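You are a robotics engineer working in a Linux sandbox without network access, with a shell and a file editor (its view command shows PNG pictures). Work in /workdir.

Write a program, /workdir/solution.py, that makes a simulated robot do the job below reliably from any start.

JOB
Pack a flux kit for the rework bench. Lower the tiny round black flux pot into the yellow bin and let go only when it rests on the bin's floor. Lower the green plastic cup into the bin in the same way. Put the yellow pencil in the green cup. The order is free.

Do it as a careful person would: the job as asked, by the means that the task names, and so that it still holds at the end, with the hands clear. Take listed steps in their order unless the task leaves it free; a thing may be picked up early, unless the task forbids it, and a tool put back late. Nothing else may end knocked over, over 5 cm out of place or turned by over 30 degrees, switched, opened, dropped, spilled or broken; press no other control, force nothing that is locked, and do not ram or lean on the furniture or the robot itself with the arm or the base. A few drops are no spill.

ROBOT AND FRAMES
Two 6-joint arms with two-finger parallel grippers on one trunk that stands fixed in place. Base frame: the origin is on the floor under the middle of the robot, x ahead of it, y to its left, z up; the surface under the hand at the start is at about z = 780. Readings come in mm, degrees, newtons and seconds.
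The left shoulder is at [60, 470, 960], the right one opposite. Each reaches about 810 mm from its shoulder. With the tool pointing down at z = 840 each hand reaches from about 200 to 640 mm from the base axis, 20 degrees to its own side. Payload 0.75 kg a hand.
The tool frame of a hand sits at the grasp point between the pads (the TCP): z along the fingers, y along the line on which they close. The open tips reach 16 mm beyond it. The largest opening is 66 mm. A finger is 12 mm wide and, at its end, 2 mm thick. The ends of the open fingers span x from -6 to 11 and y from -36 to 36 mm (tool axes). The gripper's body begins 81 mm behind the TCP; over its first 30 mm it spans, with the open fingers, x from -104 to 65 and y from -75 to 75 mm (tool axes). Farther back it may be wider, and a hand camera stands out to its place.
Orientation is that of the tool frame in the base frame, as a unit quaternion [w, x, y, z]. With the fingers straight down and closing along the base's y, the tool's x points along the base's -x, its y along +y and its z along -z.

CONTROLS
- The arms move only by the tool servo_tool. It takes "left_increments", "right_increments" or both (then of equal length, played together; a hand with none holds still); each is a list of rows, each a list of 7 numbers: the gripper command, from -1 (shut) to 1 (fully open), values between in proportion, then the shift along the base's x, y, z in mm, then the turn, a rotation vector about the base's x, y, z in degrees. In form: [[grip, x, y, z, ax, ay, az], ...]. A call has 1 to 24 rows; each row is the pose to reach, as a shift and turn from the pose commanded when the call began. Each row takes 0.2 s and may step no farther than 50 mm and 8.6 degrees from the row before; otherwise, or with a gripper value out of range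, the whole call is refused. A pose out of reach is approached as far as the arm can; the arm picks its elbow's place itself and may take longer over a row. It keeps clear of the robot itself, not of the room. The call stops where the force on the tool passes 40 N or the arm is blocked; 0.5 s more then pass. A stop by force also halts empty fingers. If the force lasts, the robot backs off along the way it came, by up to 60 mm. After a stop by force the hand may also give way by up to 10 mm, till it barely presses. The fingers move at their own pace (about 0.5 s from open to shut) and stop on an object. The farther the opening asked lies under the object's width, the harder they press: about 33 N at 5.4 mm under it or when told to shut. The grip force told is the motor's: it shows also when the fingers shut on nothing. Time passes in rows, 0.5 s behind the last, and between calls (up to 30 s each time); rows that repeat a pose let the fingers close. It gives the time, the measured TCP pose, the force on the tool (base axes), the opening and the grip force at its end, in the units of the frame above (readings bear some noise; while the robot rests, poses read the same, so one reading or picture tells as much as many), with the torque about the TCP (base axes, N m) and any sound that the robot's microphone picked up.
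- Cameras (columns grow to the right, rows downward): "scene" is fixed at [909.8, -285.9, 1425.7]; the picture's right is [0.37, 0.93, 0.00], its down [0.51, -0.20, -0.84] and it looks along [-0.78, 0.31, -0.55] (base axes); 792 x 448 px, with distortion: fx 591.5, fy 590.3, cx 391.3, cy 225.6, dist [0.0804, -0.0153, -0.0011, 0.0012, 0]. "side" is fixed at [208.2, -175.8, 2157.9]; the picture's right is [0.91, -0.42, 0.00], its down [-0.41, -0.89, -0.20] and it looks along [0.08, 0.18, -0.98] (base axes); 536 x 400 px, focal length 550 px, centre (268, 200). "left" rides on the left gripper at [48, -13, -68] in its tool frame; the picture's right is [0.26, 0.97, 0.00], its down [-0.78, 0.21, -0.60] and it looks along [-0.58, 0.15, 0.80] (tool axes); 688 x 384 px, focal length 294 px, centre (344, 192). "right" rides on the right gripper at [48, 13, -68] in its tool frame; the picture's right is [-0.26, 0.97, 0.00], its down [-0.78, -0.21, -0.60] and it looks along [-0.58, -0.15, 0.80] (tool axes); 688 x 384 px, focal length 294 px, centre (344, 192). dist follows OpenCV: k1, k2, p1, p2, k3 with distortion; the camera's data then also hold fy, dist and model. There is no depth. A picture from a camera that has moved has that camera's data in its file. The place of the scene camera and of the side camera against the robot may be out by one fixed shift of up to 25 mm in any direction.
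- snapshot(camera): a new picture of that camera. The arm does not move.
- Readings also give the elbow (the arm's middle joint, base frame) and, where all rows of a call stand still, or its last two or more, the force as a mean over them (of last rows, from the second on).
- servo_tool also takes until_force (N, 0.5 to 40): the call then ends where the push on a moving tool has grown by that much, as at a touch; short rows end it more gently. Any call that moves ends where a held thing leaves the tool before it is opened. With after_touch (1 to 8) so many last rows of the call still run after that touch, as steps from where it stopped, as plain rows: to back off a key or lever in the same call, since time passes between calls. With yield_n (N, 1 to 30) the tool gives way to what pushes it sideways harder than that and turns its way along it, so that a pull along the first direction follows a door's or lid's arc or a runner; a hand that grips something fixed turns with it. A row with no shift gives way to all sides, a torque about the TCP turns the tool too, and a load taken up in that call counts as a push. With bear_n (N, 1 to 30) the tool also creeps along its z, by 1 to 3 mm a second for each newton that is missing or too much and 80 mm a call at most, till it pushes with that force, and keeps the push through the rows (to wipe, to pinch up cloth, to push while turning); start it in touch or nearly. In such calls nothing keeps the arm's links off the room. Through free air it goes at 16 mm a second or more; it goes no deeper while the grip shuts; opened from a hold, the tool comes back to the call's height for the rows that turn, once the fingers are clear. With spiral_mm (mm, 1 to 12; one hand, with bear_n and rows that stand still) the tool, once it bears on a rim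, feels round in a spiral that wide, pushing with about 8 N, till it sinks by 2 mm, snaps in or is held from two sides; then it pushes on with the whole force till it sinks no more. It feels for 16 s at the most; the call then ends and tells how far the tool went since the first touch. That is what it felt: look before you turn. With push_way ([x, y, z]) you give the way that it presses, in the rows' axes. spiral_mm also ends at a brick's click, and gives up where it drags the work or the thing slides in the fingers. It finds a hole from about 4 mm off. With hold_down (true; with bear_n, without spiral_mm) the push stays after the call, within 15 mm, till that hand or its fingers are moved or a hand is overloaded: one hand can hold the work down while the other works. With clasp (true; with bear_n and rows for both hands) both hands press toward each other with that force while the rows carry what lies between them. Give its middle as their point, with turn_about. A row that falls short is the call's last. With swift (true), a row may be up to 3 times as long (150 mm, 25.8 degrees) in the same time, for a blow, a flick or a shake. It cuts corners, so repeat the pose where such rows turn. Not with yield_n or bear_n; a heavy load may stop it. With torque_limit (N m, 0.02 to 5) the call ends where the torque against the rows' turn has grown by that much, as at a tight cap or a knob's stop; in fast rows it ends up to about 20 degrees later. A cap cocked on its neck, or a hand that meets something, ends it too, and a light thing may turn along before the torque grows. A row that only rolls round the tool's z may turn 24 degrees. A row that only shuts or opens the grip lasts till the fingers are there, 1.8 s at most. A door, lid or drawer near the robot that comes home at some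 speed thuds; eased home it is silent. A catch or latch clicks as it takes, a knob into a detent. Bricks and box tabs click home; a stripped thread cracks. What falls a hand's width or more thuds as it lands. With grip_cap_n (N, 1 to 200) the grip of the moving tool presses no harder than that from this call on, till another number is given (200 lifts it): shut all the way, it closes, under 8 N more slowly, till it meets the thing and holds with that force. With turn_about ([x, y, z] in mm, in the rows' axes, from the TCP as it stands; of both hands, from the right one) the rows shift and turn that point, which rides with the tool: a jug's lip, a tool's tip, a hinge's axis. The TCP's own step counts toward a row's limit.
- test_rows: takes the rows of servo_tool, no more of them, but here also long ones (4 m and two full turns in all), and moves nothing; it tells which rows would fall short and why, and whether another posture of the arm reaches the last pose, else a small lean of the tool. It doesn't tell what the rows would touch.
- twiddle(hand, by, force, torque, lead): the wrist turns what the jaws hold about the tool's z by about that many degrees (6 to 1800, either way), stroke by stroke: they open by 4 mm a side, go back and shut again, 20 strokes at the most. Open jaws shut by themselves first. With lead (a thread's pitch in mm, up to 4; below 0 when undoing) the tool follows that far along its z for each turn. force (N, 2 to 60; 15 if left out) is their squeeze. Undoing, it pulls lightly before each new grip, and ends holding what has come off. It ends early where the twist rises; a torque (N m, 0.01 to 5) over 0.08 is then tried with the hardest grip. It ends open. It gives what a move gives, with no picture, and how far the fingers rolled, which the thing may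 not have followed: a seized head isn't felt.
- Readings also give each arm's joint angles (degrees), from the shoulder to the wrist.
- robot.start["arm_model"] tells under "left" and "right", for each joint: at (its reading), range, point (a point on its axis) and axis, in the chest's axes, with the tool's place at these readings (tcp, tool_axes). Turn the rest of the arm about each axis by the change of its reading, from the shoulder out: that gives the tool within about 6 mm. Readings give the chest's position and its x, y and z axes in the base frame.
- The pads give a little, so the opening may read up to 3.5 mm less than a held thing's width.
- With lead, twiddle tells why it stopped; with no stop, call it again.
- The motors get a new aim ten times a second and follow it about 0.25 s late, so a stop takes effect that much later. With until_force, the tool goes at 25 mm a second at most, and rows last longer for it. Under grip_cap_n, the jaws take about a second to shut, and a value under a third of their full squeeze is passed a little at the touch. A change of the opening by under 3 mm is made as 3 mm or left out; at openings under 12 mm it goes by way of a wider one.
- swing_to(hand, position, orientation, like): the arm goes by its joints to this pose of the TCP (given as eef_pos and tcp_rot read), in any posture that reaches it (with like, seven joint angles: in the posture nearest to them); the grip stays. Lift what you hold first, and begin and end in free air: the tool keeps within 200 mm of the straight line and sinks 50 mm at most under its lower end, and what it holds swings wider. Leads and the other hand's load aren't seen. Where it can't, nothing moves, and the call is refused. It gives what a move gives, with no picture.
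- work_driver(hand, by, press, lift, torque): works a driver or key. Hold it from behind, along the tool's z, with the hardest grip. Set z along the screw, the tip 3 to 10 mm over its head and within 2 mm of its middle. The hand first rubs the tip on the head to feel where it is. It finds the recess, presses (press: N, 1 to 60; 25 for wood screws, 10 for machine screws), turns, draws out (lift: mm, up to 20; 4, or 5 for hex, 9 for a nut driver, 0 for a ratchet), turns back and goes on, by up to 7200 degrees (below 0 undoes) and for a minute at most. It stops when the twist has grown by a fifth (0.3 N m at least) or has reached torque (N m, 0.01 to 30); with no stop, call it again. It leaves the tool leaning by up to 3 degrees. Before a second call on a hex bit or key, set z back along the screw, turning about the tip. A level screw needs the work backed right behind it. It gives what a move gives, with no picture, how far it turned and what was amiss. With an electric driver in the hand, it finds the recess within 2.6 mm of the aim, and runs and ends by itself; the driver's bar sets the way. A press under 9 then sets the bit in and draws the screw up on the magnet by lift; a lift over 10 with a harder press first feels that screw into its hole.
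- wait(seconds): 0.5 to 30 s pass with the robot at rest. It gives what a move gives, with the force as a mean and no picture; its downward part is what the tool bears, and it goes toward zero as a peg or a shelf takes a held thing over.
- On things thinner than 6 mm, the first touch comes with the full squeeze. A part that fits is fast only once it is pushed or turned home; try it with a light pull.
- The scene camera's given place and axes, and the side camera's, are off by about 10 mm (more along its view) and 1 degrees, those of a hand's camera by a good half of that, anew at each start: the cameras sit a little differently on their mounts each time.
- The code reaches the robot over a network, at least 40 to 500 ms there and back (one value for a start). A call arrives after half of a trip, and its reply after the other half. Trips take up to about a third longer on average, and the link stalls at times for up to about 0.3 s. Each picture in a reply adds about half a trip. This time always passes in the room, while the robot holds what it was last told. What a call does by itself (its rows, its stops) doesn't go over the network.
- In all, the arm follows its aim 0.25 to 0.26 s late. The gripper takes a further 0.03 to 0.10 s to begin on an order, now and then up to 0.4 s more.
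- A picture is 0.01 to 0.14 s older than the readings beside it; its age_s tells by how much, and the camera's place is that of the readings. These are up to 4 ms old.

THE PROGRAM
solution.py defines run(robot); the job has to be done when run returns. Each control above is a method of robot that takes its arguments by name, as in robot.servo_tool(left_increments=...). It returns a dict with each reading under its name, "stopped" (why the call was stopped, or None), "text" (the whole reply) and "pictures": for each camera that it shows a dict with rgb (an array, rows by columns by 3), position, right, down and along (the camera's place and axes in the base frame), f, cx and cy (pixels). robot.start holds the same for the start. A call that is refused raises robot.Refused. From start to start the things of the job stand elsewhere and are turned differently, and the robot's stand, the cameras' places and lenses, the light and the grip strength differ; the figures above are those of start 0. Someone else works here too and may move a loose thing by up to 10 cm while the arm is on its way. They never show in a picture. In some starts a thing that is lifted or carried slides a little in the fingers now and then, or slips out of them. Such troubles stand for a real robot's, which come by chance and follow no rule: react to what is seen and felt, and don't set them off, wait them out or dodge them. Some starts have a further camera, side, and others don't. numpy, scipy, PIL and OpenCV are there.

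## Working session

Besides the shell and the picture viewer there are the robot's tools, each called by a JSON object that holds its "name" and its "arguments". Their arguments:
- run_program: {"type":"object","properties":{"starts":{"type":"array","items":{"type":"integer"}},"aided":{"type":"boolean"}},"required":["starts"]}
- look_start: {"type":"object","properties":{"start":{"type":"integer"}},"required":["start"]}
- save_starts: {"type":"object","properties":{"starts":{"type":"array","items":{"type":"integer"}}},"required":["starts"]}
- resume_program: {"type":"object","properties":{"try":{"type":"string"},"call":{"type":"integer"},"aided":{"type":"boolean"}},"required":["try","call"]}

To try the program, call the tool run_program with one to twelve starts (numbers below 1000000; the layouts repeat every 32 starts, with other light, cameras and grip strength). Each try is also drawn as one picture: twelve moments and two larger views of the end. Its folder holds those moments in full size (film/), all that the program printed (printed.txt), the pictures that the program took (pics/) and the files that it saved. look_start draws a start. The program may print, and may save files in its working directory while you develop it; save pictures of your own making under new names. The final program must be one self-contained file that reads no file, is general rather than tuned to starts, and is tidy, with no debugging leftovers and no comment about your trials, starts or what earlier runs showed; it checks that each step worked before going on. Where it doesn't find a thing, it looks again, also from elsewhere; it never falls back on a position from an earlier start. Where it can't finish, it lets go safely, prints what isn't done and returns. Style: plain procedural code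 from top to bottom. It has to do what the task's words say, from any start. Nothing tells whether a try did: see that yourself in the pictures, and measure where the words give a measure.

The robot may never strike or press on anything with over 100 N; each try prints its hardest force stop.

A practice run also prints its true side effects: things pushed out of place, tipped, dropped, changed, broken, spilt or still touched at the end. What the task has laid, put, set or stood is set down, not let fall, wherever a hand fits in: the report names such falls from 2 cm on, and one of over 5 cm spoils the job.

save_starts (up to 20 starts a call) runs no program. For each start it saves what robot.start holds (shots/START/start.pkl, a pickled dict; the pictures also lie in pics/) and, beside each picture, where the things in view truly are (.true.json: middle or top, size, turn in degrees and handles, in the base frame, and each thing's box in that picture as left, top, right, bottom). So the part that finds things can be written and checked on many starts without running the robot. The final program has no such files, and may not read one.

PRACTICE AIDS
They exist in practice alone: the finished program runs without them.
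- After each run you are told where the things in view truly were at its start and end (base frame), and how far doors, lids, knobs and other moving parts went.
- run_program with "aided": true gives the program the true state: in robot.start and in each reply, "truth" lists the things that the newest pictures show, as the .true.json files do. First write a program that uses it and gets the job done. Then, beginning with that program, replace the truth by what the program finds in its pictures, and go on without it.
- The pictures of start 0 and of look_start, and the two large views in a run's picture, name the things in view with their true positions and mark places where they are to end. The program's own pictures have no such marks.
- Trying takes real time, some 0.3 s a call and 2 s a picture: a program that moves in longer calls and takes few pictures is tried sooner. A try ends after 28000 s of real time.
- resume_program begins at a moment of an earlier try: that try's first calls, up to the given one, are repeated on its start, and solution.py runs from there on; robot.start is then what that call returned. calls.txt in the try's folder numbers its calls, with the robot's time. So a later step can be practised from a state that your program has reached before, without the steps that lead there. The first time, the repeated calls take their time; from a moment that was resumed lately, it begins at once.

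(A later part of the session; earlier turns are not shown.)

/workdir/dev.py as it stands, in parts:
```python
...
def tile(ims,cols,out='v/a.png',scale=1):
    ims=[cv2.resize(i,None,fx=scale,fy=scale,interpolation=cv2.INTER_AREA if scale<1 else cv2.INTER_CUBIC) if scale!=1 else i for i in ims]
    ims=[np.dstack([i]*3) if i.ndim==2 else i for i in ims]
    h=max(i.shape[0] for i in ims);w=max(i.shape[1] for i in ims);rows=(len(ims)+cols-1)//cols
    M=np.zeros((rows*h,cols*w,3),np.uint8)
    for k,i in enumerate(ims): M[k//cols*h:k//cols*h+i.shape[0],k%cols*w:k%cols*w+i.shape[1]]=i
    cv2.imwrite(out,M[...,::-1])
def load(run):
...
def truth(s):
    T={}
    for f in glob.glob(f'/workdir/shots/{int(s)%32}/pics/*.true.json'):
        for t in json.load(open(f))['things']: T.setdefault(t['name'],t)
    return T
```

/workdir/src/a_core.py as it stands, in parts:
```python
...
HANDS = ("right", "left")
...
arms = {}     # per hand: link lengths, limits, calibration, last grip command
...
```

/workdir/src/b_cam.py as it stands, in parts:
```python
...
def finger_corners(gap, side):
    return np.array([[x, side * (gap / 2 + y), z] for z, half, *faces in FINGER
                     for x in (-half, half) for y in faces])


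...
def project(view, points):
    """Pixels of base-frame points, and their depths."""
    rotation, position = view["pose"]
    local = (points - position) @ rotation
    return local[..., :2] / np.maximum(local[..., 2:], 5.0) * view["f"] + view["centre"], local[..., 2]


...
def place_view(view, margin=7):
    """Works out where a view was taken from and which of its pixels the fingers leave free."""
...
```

```bash
cd /workdir && cat src/b_cam.py src/c_move.py && cat dev.py devtail.py && tail -30 solution.py && ls src
```

```text
# ---------------------------------------------------------------- hand cameras and self-calibration

# Cross-sections of a finger: z along the tool, half width in x, inner and outer face from the pad plane.
FINGER = np.array([[16, 6, 0, 2.5], [-8, 15, 1, 14], [-34, 29, 2, 27], [-46, 29, 3, 29], [-72, 20, 3, 27]])


def finger_corners(gap, side):
    return np.array([[x, side * (gap / 2 + y), z] for z, half, *faces in FINGER
                     for x in (-half, half) for y in faces])


def camera_pose(view, calibration=None):
    """True pose of the camera of a view; its columns are the picture's right, down and along."""
    arm = arms[view["hand"]]
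    offsets, mount = calibration or (arm["offsets"], arm["mount"])
    rotation, position = corrected(view["hand"], view["joints"], *view["told"], offsets)
    seat = Rotation.from_rotvec(mount[:3], degrees=True).as_matrix()
    return rotation @ seat, position + rotation @ mount[3:]


def project(view, points):
    """Pixels of base-frame points, and their depths."""
    rotation, position = view["pose"]
    local = (points - position) @ rotation
    return local[..., :2] / np.maximum(local[..., 2:], 5.0) * view["f"] + view["centre"], local[..., 2]


def outline_mask(view, points, grow=0):
    """Pixels covered by the convex hull of base-frame points."""
    mask = np.zeros(view["rgb"].shape[:2], np.uint8)
    pixels, depth = project(view, points)
    if (depth > 5).any():
        hull = cv2.convexHull(np.round(np.clip(pixels, -6000, 6000) * 8).astype(np.int32))
        cv2.fillConvexPoly(mask, hull, 1, shift=3)
    if grow:
        mask = cv2.dilate(mask, cv2.getStructuringElement(cv2.MORPH_ELLIPSE, (2 * grow + 1,) * 2))
    return mask > 0


def place_view(view, margin=7):
    """Works out where a view was taken from and which of its pixels the fingers leave free."""
    hand = view["hand"]
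    view["pose"] = camera_pose(view)
    view["tool"] = rotation, position = corrected(hand, view["joints"], *view["read"], arms[hand]["offsets"])
    left, right = (outline_mask(view, position + finger_corners(view["gap"], side) @ rotation.T, margin)
                   for side in (-1, 1))
    view["free"] = ~(left | right)


def make_view(hand, picture):
    view = {"hand": hand, "rgb": np.asarray(picture["rgb"], np.uint8), "f": picture["f"],
            "centre": np.array([picture["cx"], picture["cy"]]) - 0.5,
            "told": (np.array([picture["right"], picture["down"], picture["along"]]).T,
                     np.array(picture["position"])),
            "joints": read_joints(hand), "read": read_pose(hand), "gap": finger_gap(hand)}
    place_view(view)
    return view


def match_views(group):
    """Rows of (view, other view, x, y, other x, other y): sight lines to one spot, in camera axes."""
    sift, matcher = cv2.SIFT_create(1500, contrastThreshold=0.012), cv2.BFMatcher()
    spots = []
    for view in group:
        free = cv2.erode(view["free"].astype(np.uint8), np.ones((25, 25), np.uint8))
        keys, notes = sift.detectAndCompute(cv2.cvtColor(view["rgb"], cv2.COLOR_RGB2GRAY), free)
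        pixels = np.array([key.pt for key in keys]).reshape(-1, 2) - 0.25
        spots.append(((pixels - view["centre"]) / view["f"], notes))
    rows = [np.zeros((0, 6))]
    for (i, (here, notes)), (j, (there, others)) in itertools.combinations(enumerate(spots), 2):
        if min(len(here), len(there)) < 12:
            continue
        pairs = np.array([(best.queryIdx, best.trainIdx) for best, second in matcher.knnMatch(notes, others, k=2)
                          if best.distance < 0.75 * second.distance])
        if len(pairs) < 12:
            continue
        a, b = here[pairs[:, 0]], there[pairs[:, 1]]
        _, fits = cv2.findEssentialMat(a, b, np.eye(3), cv2.RANSAC, 0.999, 1.2 / group[i]["f"])
        if fits is not None and fits.sum() >= 10:
            rows.append(np.c_[np.tile([i, j], (len(a), 1)), a, b][fits.ravel() > 0])
    return np.vstack(rows)


def calibrate(hand, group):
    """Fits the joints' zero offsets and the camera's seat so that the sight lines of all views meet,
    and meet on the table where they show it. Returns the number of matches that bear this out."""
    arm, matches = arms[hand], match_views(group)
    if len(matches) < 60:
        return 0
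    which = matches[:, :2].astype(int).T
    sights = unit(np.stack([np.c_[matches[:, k:k + 2], np.ones(len(matches))] for k in (2, 4)]))
    stack = {"hand": hand, "joints": np.array([view["joints"] for view in group]),
             "told": [np.array([view["told"][k] for view in group]) for k in (0, 1)]}
    spread = np.array([0.6, 0.6, 3, 3, 3, 0.4, 0.4, 0.4, 5, 5, 5, 0.5])

    def misses(x):
        rotation, position = camera_pose(stack, (np.r_[arm["offsets"][0], x[:5]], x[5:11]))
        (a, b), (p, q) = np.einsum("knij,knj->kni", rotation[which], sights), position[which]
        normal = np.cross(a, b)
        square = np.maximum((normal ** 2).sum(1), 1e-6)
        s, t = ((np.cross(q - p, d) * normal).sum(1) / square for d in (b, a))
        pixel = np.maximum(np.hypot(s, t), 150.0) / group[0]["f"]
        height = (p + s[:, None] * a + q + t[:, None] * b)[:, 2] / 2 - TABLE - x[11]
        return ((q - p) * normal).sum(1) / np.sqrt(square) / pixel, height, np.sqrt(square) / pixel

    def residuals(x, flat, scale):
        miss, height, weight = misses(x)
        pixels = np.r_[miss, (height * weight)[flat]]
        return np.r_[np.sign(pixels) * scale * np.sqrt(np.log1p((pixels / scale) ** 2)), 2 * x / spread]

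    x, flat = np.zeros(12), np.zeros(len(matches), bool)
    for scale, band in ((8, 0), (2, 0), (0.8, 8), (0.6, 3), (0.6, 2), (0.6, 0)):
        x = least_squares(residuals, x, args=(flat, scale), x_scale=spread, ftol=1e-5, max_nfev=25).x
        miss, height, weight = misses(x)
        near = (abs(miss) < 1.5) & (weight > 0.1)
        if band and near.any():
            levels = np.arange(-band, band + 0.1, 0.5) if band > 3 else np.zeros(1)
            level = max(levels, key=lambda z: (abs(height[near] - z) < 2.0).sum())
            flat = near & (abs(height - level) < min(band, 3))
    arm["offsets"], arm["mount"] = np.r_[arm["offsets"][0], x[:5]], x[5:11]
    state["debug"] = (x, len(matches), flat.sum(), np.median(abs(miss)))
    for view in views:
        if view["hand"] == hand:
            place_view(view)
    return int((abs(miss) < 1).sum())


# ---------------------------------------------------------------- moving

def grip_for(gap):
    return float(np.clip(2 * gap / MAX_GAP - 1, -1, 1))


def servo(hand, rotations, positions, **options):
    """One call that leads the tool through true poses. Returns why it stopped, or None."""
    arm = arms[hand]
    rotation, position = forward(hand, inverse(hand, rotations, positions)[0] - arm["offsets"])
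    now_rotation, now_position = read_pose(hand)
    turns = Rotation.from_matrix(rotation @ now_rotation.T).as_rotvec(degrees=True)
    rows = np.c_[np.full(len(turns), arm["grip"]), position - now_position, turns]
    state["reply"] = state["robot"].servo_tool(**{hand + "_increments": np.round(rows, 3).tolist()}, **options)
    return state["reply"]["stopped"]


def path(hand, start, goal, pace=30.0):
    """Row poses on the straight line between two poses; the tool turns the way its joints allow."""
    share = np.linspace(0, 1, 121)[:, None]
    first, last = inverse(hand, *start)[0], inverse(hand, *goal)[0]
    rotations = forward(hand, first + share * (last - first))[0]
    positions = start[1] + share * (goal[1] - start[1])
    turned = Rotation.from_matrix(rotations[1:] @ np.swapaxes(rotations[:-1], 1, 2)).magnitude()
    shifted = np.linalg.norm(np.diff(positions, axis=0), axis=1)
    rows = np.r_[0, np.cumsum(np.maximum(shifted / pace, np.degrees(turned) / 5.5) + 1e-6)]
    picks = np.searchsorted(rows, np.linspace(0, rows[-1], int(np.ceil(rows[-1])) + 1)[1:] - 1e-9)
    return rotations[picks], positions[picks]


def glide(hand, rotation, position, pace=30.0, **options):
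    """Moves to a pose. Returns why it stopped, or None."""
    rotations, positions = path(hand, tool_pose(hand), (rotation, np.asarray(position, float)), pace)
    if len(positions) > 24:
        return (servo(hand, rotations[:20], positions[:20], **options)
                or glide(hand, rotation, position, pace, **options))
    return servo(hand, rotations, positions, **options)


def look(hand):
    """Takes a picture with a hand's camera once the arm has come to rest."""
    state["reply"] = state["robot"].wait(seconds=0.5)
    views.append(make_view(hand, state["robot"].snapshot(camera=hand)["pictures"][hand]))
    return views[-1]


def mirrored(hand, x, y, z, yaw, pitch, roll):
    """A pose given for the right hand, or its mirror image for the left."""
    side = 1 if hand == "right" else -1
    return facing(side * yaw, pitch, side * roll), np.array([x, side * y, z], float)


PARK = (230, -560, 1100, 0, 0, 0)
SURVEY = [(250, -380, 1050, 0, 22, 0), (420, -380, 1060, 25, 18, -15), (330, -330, 1000, 80, -8, 0),
          (470, -230, 1040, 115, 5, 10), (330, -60, 1030, 40, -18, 0), (280, -130, 1080, 0, 10, 0),
          (400, -130, 1030, -35, 12, 12), (300, -250, 1000, -55, -15, -5), (270, -270, 1010, 10, -22, 10)]
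import glob,pickle,time,sys,json
for _f in sorted(glob.glob('/workdir/src/*.py')): exec(compile(open(_f).read(),_f,'exec'))
np.set_printoptions(precision=2,suppress=True,linewidth=200)
def load_old(run):
    L=pickle.load(open(run+'/log.pkl','rb'));st=L[0][1];views.clear();world.clear()
    for h in HANDS: arms[h]=read_arm(st,h)
    for tag,d in L:
        if tag=='snap':
            for h in HANDS:
                if h in d['pictures']:
                    state['reply']=d['reading'];views.append(make_view(h,d['pictures'][h]))
    return L
def tile(ims,cols,out='v/a.png',scale=1):
    ims=[cv2.resize(i,None,fx=scale,fy=scale,interpolation=cv2.INTER_AREA if scale<1 else cv2.INTER_CUBIC) if scale!=1 else i for i in ims]
    ims=[np.dstack([i]*3) if i.ndim==2 else i for i in ims]
    h=max(i.shape[0] for i in ims);w=max(i.shape[1] for i in ims);rows=(len(ims)+cols-1)//cols
    M=np.zeros((rows*h,cols*w,3),np.uint8)
    for k,i in enumerate(ims): M[k//cols*h:k//cols*h+i.shape[0],k%cols*w:k%cols*w+i.shape[1]]=i
    cv2.imwrite(out,M[...,::-1])
def load(run):
    L=pickle.load(open(run+'/log.pkl','rb'));st=L[0][2];views.clear();world.clear()
    for h in HANDS: arms[h]=read_arm(st,h)
    state['reply']=st
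    for k,(name,kw,d) in enumerate(L):
        if isinstance(d,str): continue
        if name=='snapshot':
            if kw['camera'] in HANDS: views.append(make_view(kw['camera'],d['pictures'][kw['camera']])); views[-1]['call']=k
        elif 'left_eef_pos' in d: state['reply']=d
    return L
def truth(s):
    T={}
    for f in glob.glob(f'/workdir/shots/{int(s)%32}/pics/*.true.json'):
        for t in json.load(open(f))['things']: T.setdefault(t['name'],t)
    return T


# ---- development logging
import pickle as _pickle, time as _time
class _Spy:
    def __init__(s, robot):
        s.r=robot; s.start=robot.start; s.Refused=robot.Refused; s.log=[('start',{},robot.start)]
    def __getattr__(s,name):
        def call(**kw):
            try: out=getattr(s.r,name)(**kw)
            except s.r.Refused as e:
                s.log.append((name,kw,'REFUSED '+str(e))); raise
            s.log.append((name,kw,out)); return out
        return call
_run=run
def run(robot):
    spy=_Spy(robot); state['spy']=spy
    try: _run(spy)
    finally:
        _pickle.dump(spy.log,open('log.pkl','wb'))
        _pickle.dump({'arms':arms,'world':world,'notes':state.get('notes')},open('end.pkl','wb'))
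    for h in HANDS: arms[h]=read_arm(robot.start,h)
    glide('left',*mirrored('left',*PARK))
    for h in HANDS:
        for s in SURVEY:
            R,p=mirrored(h,*s)
            why=glide(h,R,p)
            if why or np.linalg.norm(tool_pose(h)[1]-p)>20: print(h,s,why,tool_pose(h)[1]-p)
            look(h)
        glide(h,*mirrored(h,*PARK))


# ---- development logging
import pickle as _pickle, time as _time
class _Spy:
    def __init__(s, robot):
        s.r=robot; s.start=robot.start; s.Refused=robot.Refused; s.log=[('start',{},robot.start)]
    def __getattr__(s,name):
        def call(**kw):
            try: out=getattr(s.r,name)(**kw)
            except s.r.Refused as e:
                s.log.append((name,kw,'REFUSED '+str(e))); raise
            s.log.append((name,kw,out)); return out
        return call
_run=run
def run(robot):
    spy=_Spy(robot); state['spy']=spy
    try: _run(spy)
    finally:
        _pickle.dump(spy.log,open('log.pkl','wb'))
        _pickle.dump({'arms':arms,'world':world,'notes':state.get('notes')},open('end.pkl','wb'))
a_core.py
b_cam.py
c_move.py
```

View /workdir/start0/pics/000_scene.png

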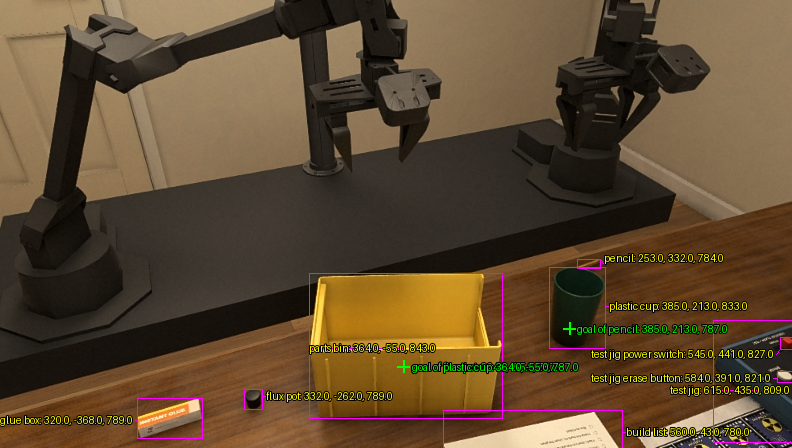

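```bash
cd /workdir && cat > t6.py <<'EOF'
from dev import *
load('runs/006_start0')
tile([v['rgb'] for v in views],3,scale=0.75)
print(truth(0))
EOF
python t6.py
```

```text
{'flux pot': {'name': 'flux pot', 'centre': [332.0, -262.0, 789.0], 'size': [21.0, 21.0, 18.0], 'yaw': -106.0, 'tilt': 0, 'foot_top_z': [780.0, 798.0], 'box': [325, 319, 334, 328]}, 'parts bin': {'name': 'parts bin', 'centre': [364.0, -55.0, 843.0], 'size': [150.0, 235.0, 125.0], 'yaw': 159.0, 'tilt': 0, 'foot_top_z': [780.0, 905.0], 'handles': [[404.0, 52.0, 845.0]], 'box': [270, 182, 344, 288]}, 'plastic cup': {'name': 'plastic cup', 'centre': [385.0, 213.0, 833.0], 'size': [70.0, 68.0, 105.0], 'yaw': 149.0, 'tilt': 0, 'foot_top_z': [780.0, 885.0], 'box': [251, 118, 280, 155]}, 'pencil': {'name': 'pencil', 'centre': [253.0, 332.0, 784.0], 'size': [88.0, 8.0, 7.0], 'yaw': -85.0, 'tilt': 0, 'foot_top_z': [780.0, 787.0], 'box': [192, 111, 209, 139]}, 'test jig power switch': {'name': 'test jig power switch', 'centre': [545.0, 441.0, 827.0], 'handles': [[545.0, 441.0, 828.0]], 'moves': 'slides', 'axis': [0.0, -1.0, 0.0], 'now': 0.0, 'shut_open': [0.0, 12.0]}, 'test jig erase button': {'name': 'test jig erase button', 'centre': [584.0, 391.0, 821.0], 'handles': [[584.0, 391.0, 824.0]], 'moves': 'slides', 'axis': [0.0, 0.0, -1.0], 'now': -0.0, 'shut_open': [0.0, 2.0], 'box': [304, 47, 310, 53]}, 'test jig test button': {'name': 'test jig test button', 'centre': [584.0, 435.0, 821.0], 'handles': [[584.0, 435.0, 824.0]], 'moves': 'slides', 'axis': [0.0, 0.0, -1.0], 'now': -0.0, 'shut_open': [0.0, 2.0], 'box': [296, 33, 302, 39]}, 'build list': {'name': 'build list', 'centre': [560.0, 43.0, 780.0], 'corners': [[632.0, 139.0, 780.0], [518.0, 155.0, 780.0], [489.0, -53.0, 780.0], [603.0, -69.0, 780.0]], 'top_z':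 781.0, 'own_corners': [[518.0, 155.0, 780.0], [489.0, -53.0, 780.0], [603.0, -69.0, 780.0], [632.0, 139.0, 780.0]], 'lies_open': 1.0, 'box': [323, 131, 391, 220]}, 'glue box': {'name': 'glue box', 'centre': [320.0, -368.0, 789.0], 'size': [18.0, 20.0, 75.0], 'yaw': -90.0, 'tilt': 90, 'foot_top_z': [780.0, 798.0], 'box': [333, 350, 355, 384]}, 'test jig flash button': {'name': 'test jig flash button', 'centre': [584.0, 479.0, 821.0], 'handles': [[584.0, 479.0, 824.0]], 'moves': 'slides', 'axis': [0.0, 0.0, -1.0], 'now': -0.0, 'shut_open': [0.0, 2.0], 'box': [289, 19, 295, 26]}, 'wristwatch': {'name': 'wristwatch', 'centre': [671.0, 148.0, 802.0], 'size': [58.0, 28.0, 43.0], 'yaw': -90.0, 'tilt': 2, 'foot_top_z': [779.0, 824.0], 'box': [370, 108, 388, 130]}, 'test jig': {'name': 'test jig', 'centre': [615.0, 435.0, 809.0], 'size': [150.0, 200.0, 58.0], 'yaw': -90.0, 'tilt': 0, 'foot_top_z': [780.0, 838.0], 'box': [264, 0, 356, 77]}}
```

View /workdir/v/a.png

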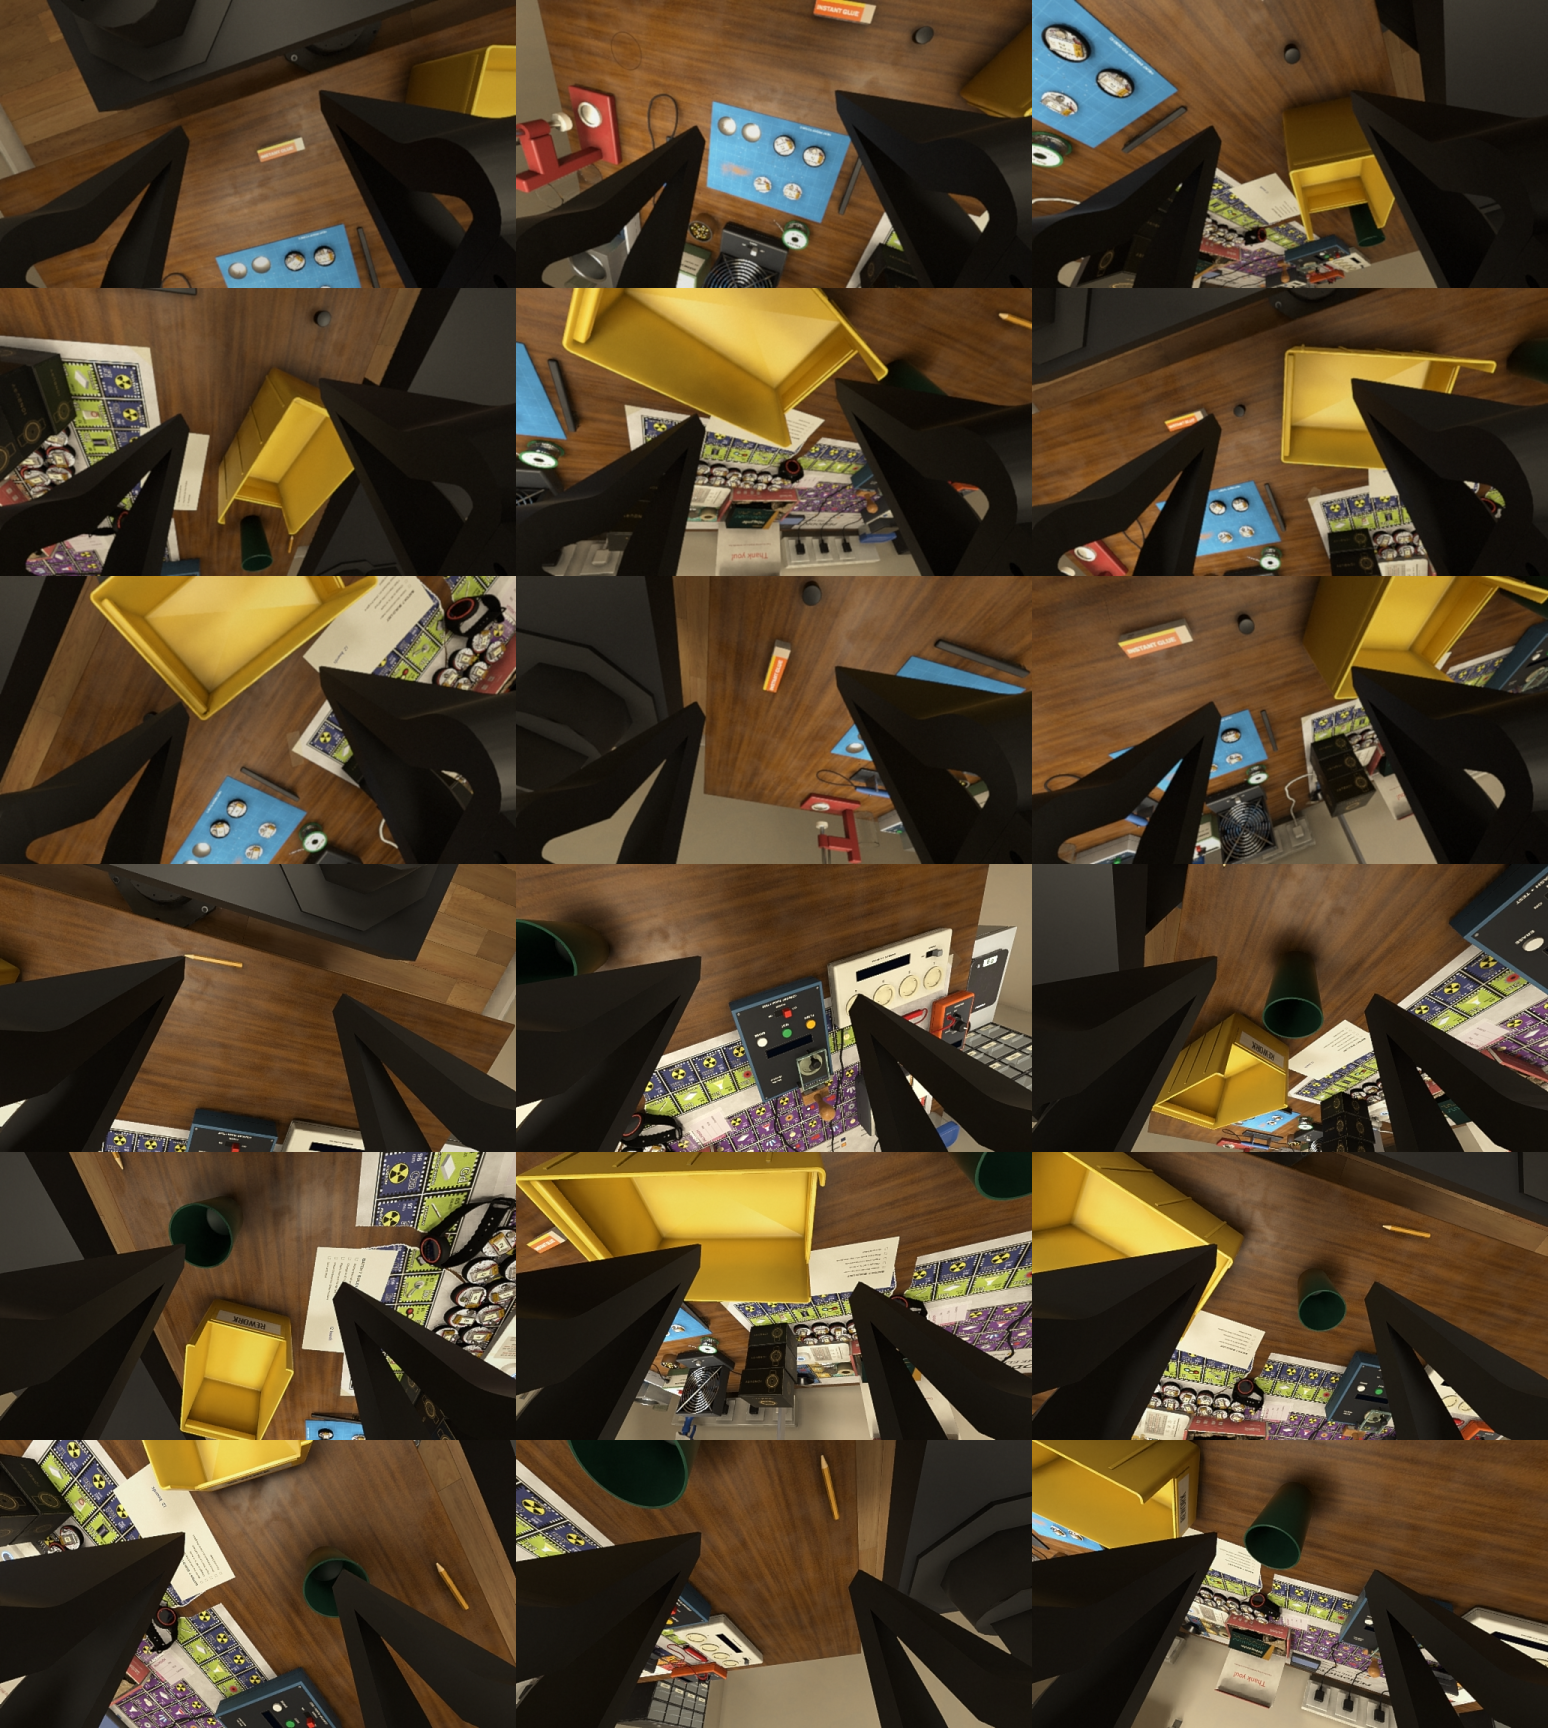

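```bash
cd /workdir && cat t5.py; cat > t6.py <<'EOF'
from dev import *
cal=pickle.load(open('cal0.pkl','rb'))
out=[]
for s in (0,5,9):
    load(f'runs/006_start{s}')
    for h in HANDS:
        arms[h]['offsets'],arms[h]['mount']=cal[(s,h)]
        G=[v for v in views if v['hand']==h]
        for v in G: place_view(v)
        im=np.percentile(np.array([v['rgb'][...,0] for v in G]),65,axis=0)
        im=np.clip(im*2.5,0,255).astype(np.uint8)
        x0,y0=(170,90)
        c=cv2.resize(np.dstack([im]*3)[y0:y0+180,x0:x0+350],None,fx=2.4,fy=2.4,interpolation=cv2.INTER_CUBIC)
        v=G[0];R,p=v['tool']
        for side in (-1,1):
            P=p+finger_corners(v['gap'],side)@R.T
            px,_=project(v,P)
            for q in px[:8]: cv2.circle(c,tuple(np.round((q+0.5-(x0,y0))*2.4-0.5).astype(int)),2,(255,0,0),-1)
        out.append(c); print(s,h,arms[h]['mount'],v['f'],v['centre'],v['gap'])
tile(out,2)
EOF
python t6.py
```

```text
from dev import *
ims=[]
for s in (1,5,12,14,16,18):
    load(f'runs/006_start{s}')
    for h in HANDS:
        g=np.array([v['rgb'][...,0] for v in views if v['hand']==h]).astype(float)
        ims.append(np.clip(np.percentile(g,65,axis=0)*1.5,0,255).astype(np.uint8)[60:290,120:570])
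tile(ims,4)
0 right [ 0.   -0.05 -0.    3.34 -0.92 -8.68] 294.3 [343.5 191.5] 65.9
0 left [ 0.24  0.28  0.18 -1.43 -3.69  2.25] 294.3 [343.5 191.5] 65.9
5 right [-0.05 -0.12 -0.02 -1.02  7.08 -4.12] 294.3 [343.5 191.5] 65.9
5 left [ 0.27 -0.37 -0.27 -6.67 -3.06 -0.83] 294.3 [343.5 191.5] 65.9
9 right [-0.18  0.14  0.19  4.19  3.79 -2.55] 294.3 [343.5 191.5] 66.1
9 left [ 0.07  0.13  0.16  1.17 -1.54  4.41] 294.3 [343.5 191.5] 66.1
```

View /workdir/v/a.png

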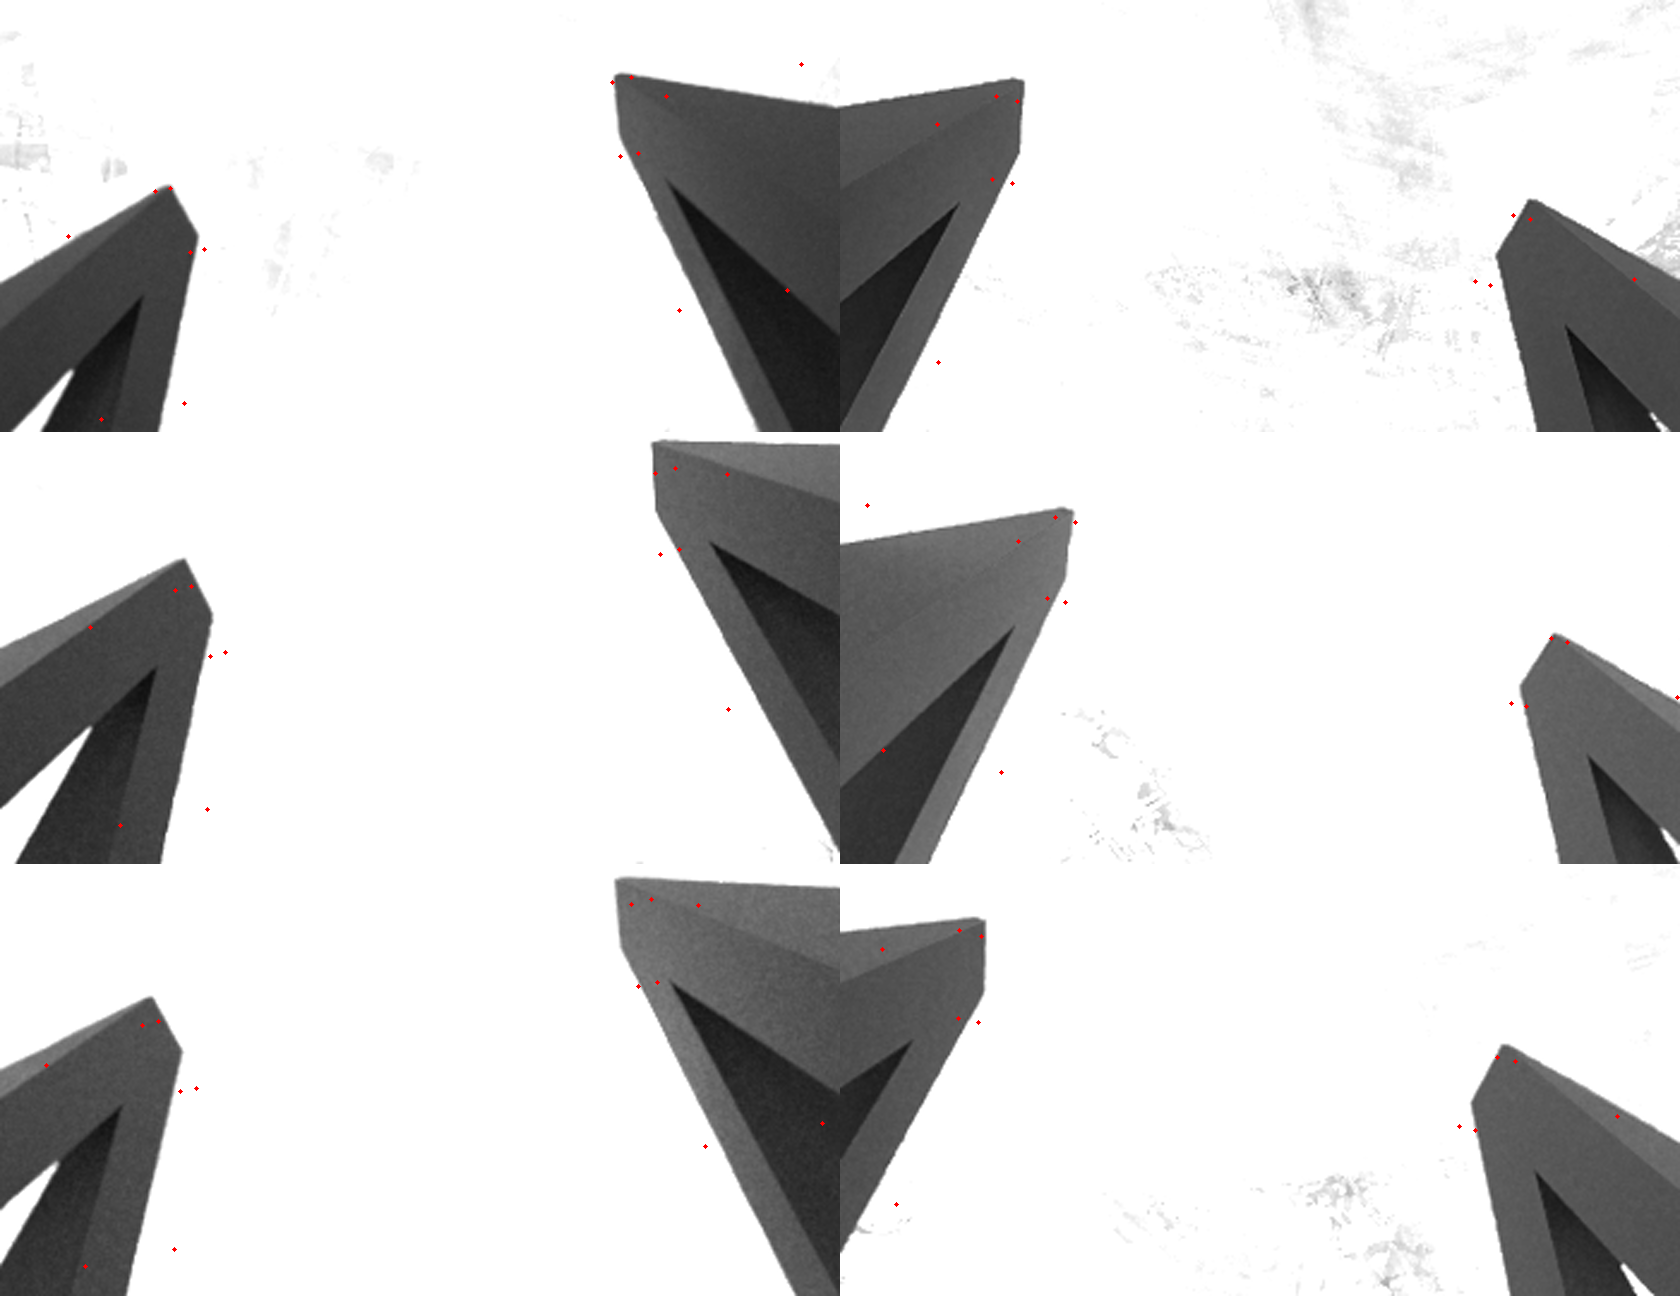

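```bash
cd /workdir && cat > fit3.py <<'EOF'
from dev import *
from scipy.ndimage import map_coordinates
cal=pickle.load(open('cal0.pkl','rb'))
D=[]
for s in (0,1,2,5,6,9,12,14,16,18):
    load(f'runs/006_start{s}')
    for h in HANDS:
        G=[v for v in views if v['hand']==h]
        red=np.percentile(np.array([v['rgb'][...,0] for v in G]),70,axis=0)
        lo,hi=np.percentile(red,[25,60])
        dark=(red<(lo+hi)/2).astype(np.uint8)
        sd=cv2.distanceTransform(1-dark,cv2.DIST_L2,5)-cv2.distanceTransform(dark,cv2.DIST_L2,5)
        sd=cv2.GaussianBlur(sd,(0,0),0.8)
        v=G[0]
        Rc=v['read'][0].T@v['told'][0]; pc=v['read'][0].T@(v['told'][1]-v['read'][1])
        D.append((s,h,sd,Rc,pc,v['f'],v['centre'],np.mean([g['gap'] for g in G]),cal[(s,h)][1],dark))
        print(s,h,lo,hi,np.percentile(red,[5,35,45,50]),pc,v['f'])
pickle.dump(D,open('fing.pkl','wb'))
tile([d[-1]*255 for d in D],5,scale=0.45)
EOF
python fit3.py
```

```text
0 right 31.6 116.2 [ 16.2  95.4 106.  109.6] [ 46.15  12.73 -67.92] 294.3
0 left 35.0 118.8 [ 19.6 100.6 108.6 112. ] [ 47.66 -12.97 -67.25] 294.3
1 right 30.6 123.19999999999999 [ 15.8 100.4 112.6 116.4] [ 47.52  13.32 -67.2 ] 294.3
1 left 30.6 107.6 [ 18.   95.4 100.8 103. ] [ 46.82 -12.9  -67.21] 294.3
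2 right 34.8 146.39999999999998 [ 17.6 119.2 132.  137.2] [ 47.09  11.37 -67.36] 294.3
2 left 40.0 133.4 [ 23.  116.8 124.2 127.2] [ 47.64 -12.61 -66.76] 294.3
5 right 31.2 138.0 [ 19.2 107.  126.6 130.8] [ 49.39  13.71 -65.97] 294.3
5 left 45.2 133.8 [ 25.6 114.6 123.8 127.2] [ 46.76 -12.51 -67.67] 294.3
6 right 33.2 133.0 [ 17.6 111.2 121.8 125.6] [ 47.56  14.15 -67.06] 294.3
6 left 34.8 118.2 [ 18.2  99.6 107.8 111. ] [ 46.75 -12.87 -67.23] 294.3
9 right 34.6 139.6 [ 21.  114.2 127.2 132. ] [ 47.66  11.17 -67.18] 294.3
9 left 40.6 128.0 [ 25.4 112.6 119.4 122.2] [ 47.28 -11.97 -66.95] 294.3
12 right 35.6 143.0 [ 18.  114.8 127.2 133. ] [ 46.87  12.83 -68.11] 294.3
12 left 40.0 122.6 [ 19.6 107.4 114.8 117.6] [ 46.82 -12.49 -66.26] 294.3
14 right 39.6 112.6 [ 17.6  98.6 105.4 108. ] [ 45.44  12.21 -66.36] 294.3
14 left 44.0 137.8 [ 29.2 119.  126.4 129.8] [ 47.71 -12.63 -67.04] 294.3
16 right 46.599999999999994 160.4 [ 23.6 141.2 151.6 155. ] [ 48.2   13.8  -67.17] 294.3
16 left 56.599999999999994 169.2 [ 32.  144.2 155.4 159.8] [ 46.72 -12.65 -67.35] 294.3
18 right 36.6 114.6 [ 19.   97.6 106.  109. ] [ 46.22  11.75 -67.72] 294.3
18 left 37.8 109.6 [ 23.6  94.  100.6 103.4] [ 47.8  -12.4  -66.78] 294.3
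```

View /workdir/v/a.png

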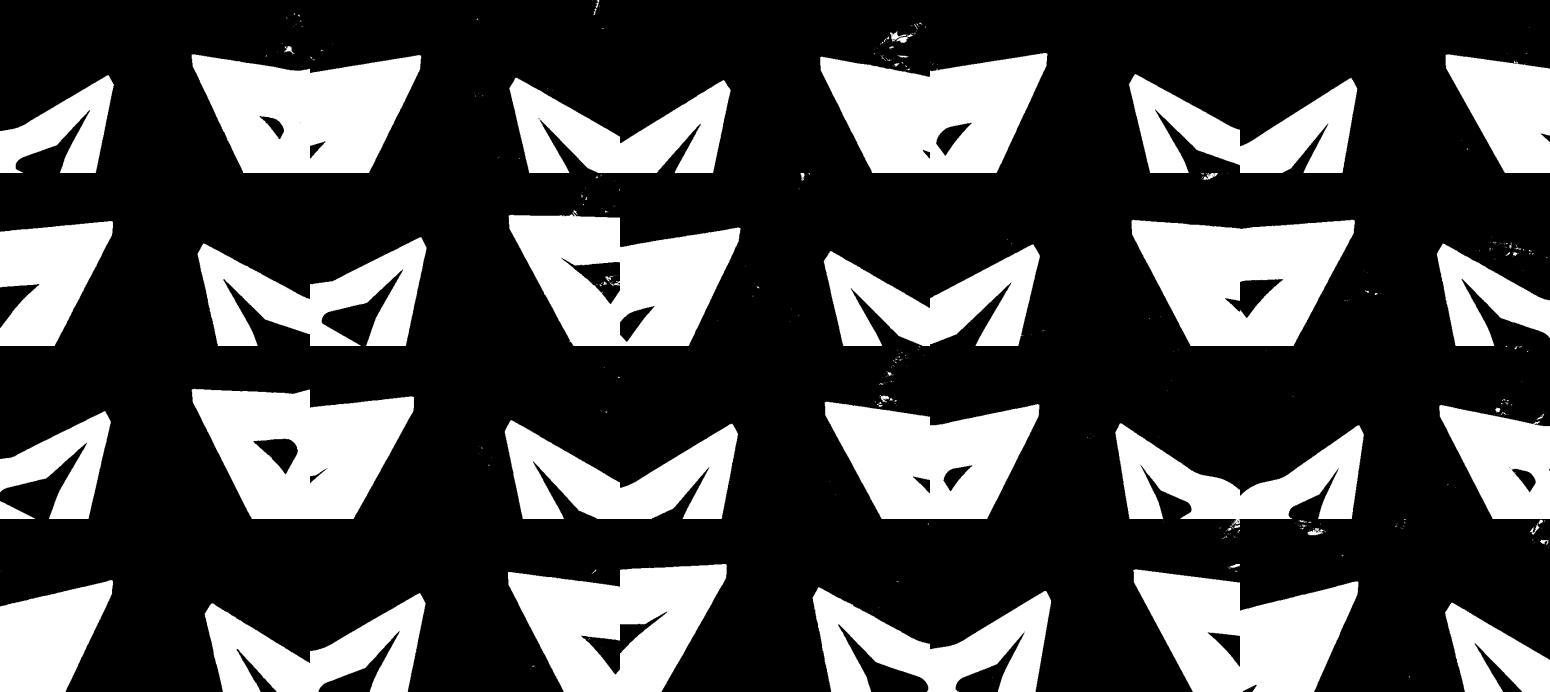

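```bash
cd /workdir && cat > fit4.py <<'EOF'
from dev import *
from scipy.ndimage import map_coordinates
D=pickle.load(open('fing.pkl','rb'))
def model(g,gap):
    xa,xb,t,sb,sby,sa,say=g
    u=np.linspace(0.15,0.85,5); w=np.linspace(2,18,6)
    P=[]
    for side in (-1,1):
        P+= [[xb+(xa-xb)*k,side*gap/2,16] for k in u]
        P+= [[xb-sb*k,side*(gap/2+sby*k),16-k] for k in w]
        P+= [[xa+sa*k,side*(gap/2+t+say*k),16-k] for k in w]
    return np.array(P)
def res1(g,m,d):
    s,h,sd,Rc,pc,f,c,gap,m0,_=d
    R=Rc@Rotation.from_rotvec(m[:3],degrees=True).as_matrix();p=pc+Rc@m[3:]
    L=(model(g,gap)-p)@R
    px=L[:,:2]/L[:,2:]*f+c
    return map_coordinates(sd,px.T[::-1],order=1,mode='nearest')
def res(x):
    g=x[:7];r=[]
    for i,d in enumerate(D):
        m=x[7+6*i:13+6*i]
        r+=[res1(g,m,d)/0.7,(m-d[8])/[.2,.2,.2,2,2,3]]
    r.append([x[4]/0.001])
    return np.concatenate(r)
x=np.r_[8.5,-2,1.5,0.25,0,0.3,0.4,np.concatenate([d[8] for d in D])]
x=least_squares(res,x,loss='soft_l1',max_nfev=60).x
print(np.round(x[:7],3).tolist())
M=x[7:].reshape(-1,6)
for d,m in zip(D,M): print(d[0],d[1],m,m-d[8],np.round(res1(x[:7],m,d).std(),2),d[3]@m[3:]+d[4])
print((M-np.array([d[8] for d in D])).mean(0),(M-np.array([d[8] for d in D])).std(0),M.mean(0),M.std(0))
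print(np.mean([res1(x[:7],m,d) for d,m in zip(D,M) if d[1]=='right'],0))
print(np.mean([res1(x[:7],m,d) for d,m in zip(D,M) if d[1]=='left'],0))
EOF
python fit4.py
```

```text
[8.151, -2.142, 0.543, 0.267, 0.053, 0.41, -0.254]
0 right [ 0.25 -0.28  0.28  3.01 -1.44 -9.02] [ 0.25 -0.22  0.28 -0.32 -0.52 -0.34] 0.93 [ 51.69  17.31 -74.31]
0 left [-0.02 -0.1   0.11 -1.73 -3.37  2.73] [-0.26 -0.38 -0.08 -0.3   0.32  0.48] 0.53 [ 48.26 -14.91 -63.05]
1 right [-0.21 -0.02  0.34  1.12 -4.88  3.7 ] [ 0.11 -0.09  0.25 -0.14  0.12  0.36] 0.54 [ 48.89  14.83 -61.32]
1 left [-0.18  0.27  0.22 -4.21 -1.34 -4.39] [-0.25 -0.12 -0.22 -0.16  0.43 -0.44] 0.87 [ 49.31 -17.92 -69.93]
2 right [-0.01  0.54  0.67 -2.67 -3.52  1.11] [ 0.03  0.29  0.41  0.39 -0.02  0.03] 1.33 [ 49.87   9.35 -64.37]
2 left [-0.45 -0.02 -0.18 -2.07  1.65 -1.9 ] [-0.43  0.01 -0.16  0.09  0.48  0.3 ] 0.71 [ 46.93 -14.56 -69.26]
5 right [-0.78  0.03  0.29 -1.08  7.81 -4.39] [-0.73  0.15  0.32 -0.06  0.73 -0.27] 0.83 [ 46.15  11.74 -74.17]
5 left [ 0.32 -0.14 -0.84 -6.28 -3.49 -0.86] [ 0.04  0.22 -0.57  0.39 -0.43 -0.03] 1.03 [ 48.34 -19.44 -66.28]
6 right [-0.28 -1.73 -0.29  2.87  0.56  6.05] [-0.13 -1.    0.23 -0.77 -0.04  0.89] 0.82 [ 42.9   15.88 -62.54]
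6 left [ 0.09  0.4  -1.04 -2.31  2.23 -3.48] [-0.01  0.81 -0.79  0.51  0.19 -1.28] 0.82 [ 46.43 -15.17 -71.36]
9 right [-0.76  0.45  0.74  4.65  4.14 -4.08] [-0.58  0.31  0.55  0.46  0.35 -1.53] 1.32 [ 45.62  15.43 -72.92]
9 left [-0.04  0.19 -0.31  0.98 -1.25  3.39] [-0.11  0.06 -0.47 -0.19  0.29 -1.02] 0.94 [ 46.54 -10.77 -63.48]
12 right [-0.2  -0.32 -0.09 -2.74 -4.17 -0.06] [-0.57 -0.22 -0.01 -0.    0.4   0.08] 1.04 [ 50.84  11.04 -65.67]
12 left [ -0.43   0.54   0.33   3.39  -2.44 -15.05] [-0.27  0.31  0.14 -0.06  0.17 -0.63] 0.69 [ 58.26 -12.02 -76.88]
14 right [ -0.08  -0.79   0.7   -2.72  -4.33 -15.38] [ 0.08 -0.84  0.68 -0.22 -0.23 -0.97] 0.82 [ 58.38  12.79 -76.1 ]
14 left [-0.05  0.08 -0.14 -4.69 -7.96  6.53] [-0.05  0.18 -0.07  0.14  0.3   0.02] 0.47 [ 48.89 -17.81 -57.05]
16 right [-0.64 -0.57  0.12  0.3  -0.35 -4.13] [-0.97 -0.64  0.04 -0.34  0.6   0.47] 0.56 [ 50.77  14.78 -70.27]
16 left [-0.18  0.54 -0.32  1.09  2.78 -1.06] [-0.17  0.58 -0.28  0.26  0.25 -0.26] 0.77 [ 45.46 -11.19 -69.86]
18 right [ 0.01 -0.28  0.08 -2.97  0.16 -5.92] [ 0.41 -0.05  0.16 -0.08 -0.2  -1.35] 0.69 [ 50.26   9.75 -72.58]
18 left [ 0.38 -0.08  0.44 -6.75 -6.79  2.11] [-0.09 -0.15  0.33 -0.39  0.41 -1.  ] 1.1 [ 50.13 -19.99 -61.04]
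[-0.18 -0.04  0.04 -0.04  0.18 -0.32] [0.33 0.43 0.37 0.32 0.32 0.67] [-0.16 -0.06  0.06 -1.14 -1.3  -2.21] [0.32 0.52 0.46 3.14 3.72 5.87]
[-0.42 -0.46 -0.61 -0.63 -0.53 -0.01 -0.2  -0.1  -0.15 -0.18 -0.53  0.11 -0.14 -0.06  0.06  0.22  0.33 -0.67 -0.36 -0.58 -0.34 -0.05 -0.43 -0.19  0.08  0.25  0.41  0.42  0.98  0.09 -0.57 -0.75 -0.72
 -0.61]
[-0.61 -0.57 -0.62 -0.71 -0.52 -0.46 -0.31  0.05  0.2   0.31  0.49  0.58 -0.3  -0.54 -0.22  0.26  0.8  -0.4  -0.42 -0.3  -0.34 -0.41  0.26  0.17  0.08 -0.14 -0.28 -0.17 -0.15 -0.14  0.09  0.22  0.39
  0.54]
```

```bash
cd /workdir && cat > fit5.py <<'EOF'
from dev import *
from scipy.optimize import minimize
from scipy.ndimage import binary_fill_holes,label
D=pickle.load(open('fing.pkl','rb'))
def table(g): return np.array([[16,-2.2,8.2,0,g[0]],[-10,g[1],g[2],g[3],g[4]],[-40,g[5],g[6],g[7],g[8]]])
T=[]
for d in D:
    dark=d[-1];n,lab,st,_=cv2.connectedComponentsWithStats(dark)
    m=np.isin(lab,[i for i in range(1,n) if st[i,4]>5000])
    pad=np.pad(m,1,constant_values=True);pad[0]=False;pad[-1,250:440]=False;pad[:120]=np.pad(m,1)[:120]
    n,lab=cv2.connectedComponents((~m).astype(np.uint8));T.append(lab!=lab[20,344])
def masks(g,d):
    s,h,sd,Rc,pc,f,c,gap,m,_=d
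    R=Rc@Rotation.from_rotvec(m[:3],degrees=True).as_matrix();p=pc+Rc@m[3:]
    M=np.zeros((384,688),np.uint8)
    for side in (-1,1):
        P=np.array([[x,side*(gap/2+y),z] for z,a,b,c0,c1 in table(g) for x in (a,b) for y in (c0,c1)])
        L=(P-p)@R;px=L[:,:2]/np.maximum(L[:,2:],3)*f+c
        cv2.fillConvexPoly(M,cv2.convexHull(np.round(np.clip(px,-4000,4000)*8).astype(np.int32)),1,shift=3)
    return M>0
def cost(g): return sum((3*(t&~(M:=masks(g,d))).sum()+(M&~t).sum()) for d,t in zip(D,T))/20+0.5*np.sum((g-g0)**2)
g0=np.array([2,-9,13,1,12,-17,20,2,27.])
r=minimize(cost,g0,method='Powell',options=dict(maxfev=1500,xtol=0.1,ftol=1e-3));print(table(r.x),r.fun,cost(g0))
tile([np.dstack([t*255,masks(r.x,d)*255,d[-1]*128]).astype(np.uint8) for d,t in list(zip(D,T))[:12]],4,scale=0.5)
EOF
python fit5.py
```

```text
[[ 16.    -2.2    8.2    0.     0.01]
 [-10.    -9.64  13.97   0.84  14.  ]
 [-40.   -56.47   9.49  18.21  61.36]] 10959.666020331393 37886.65
```

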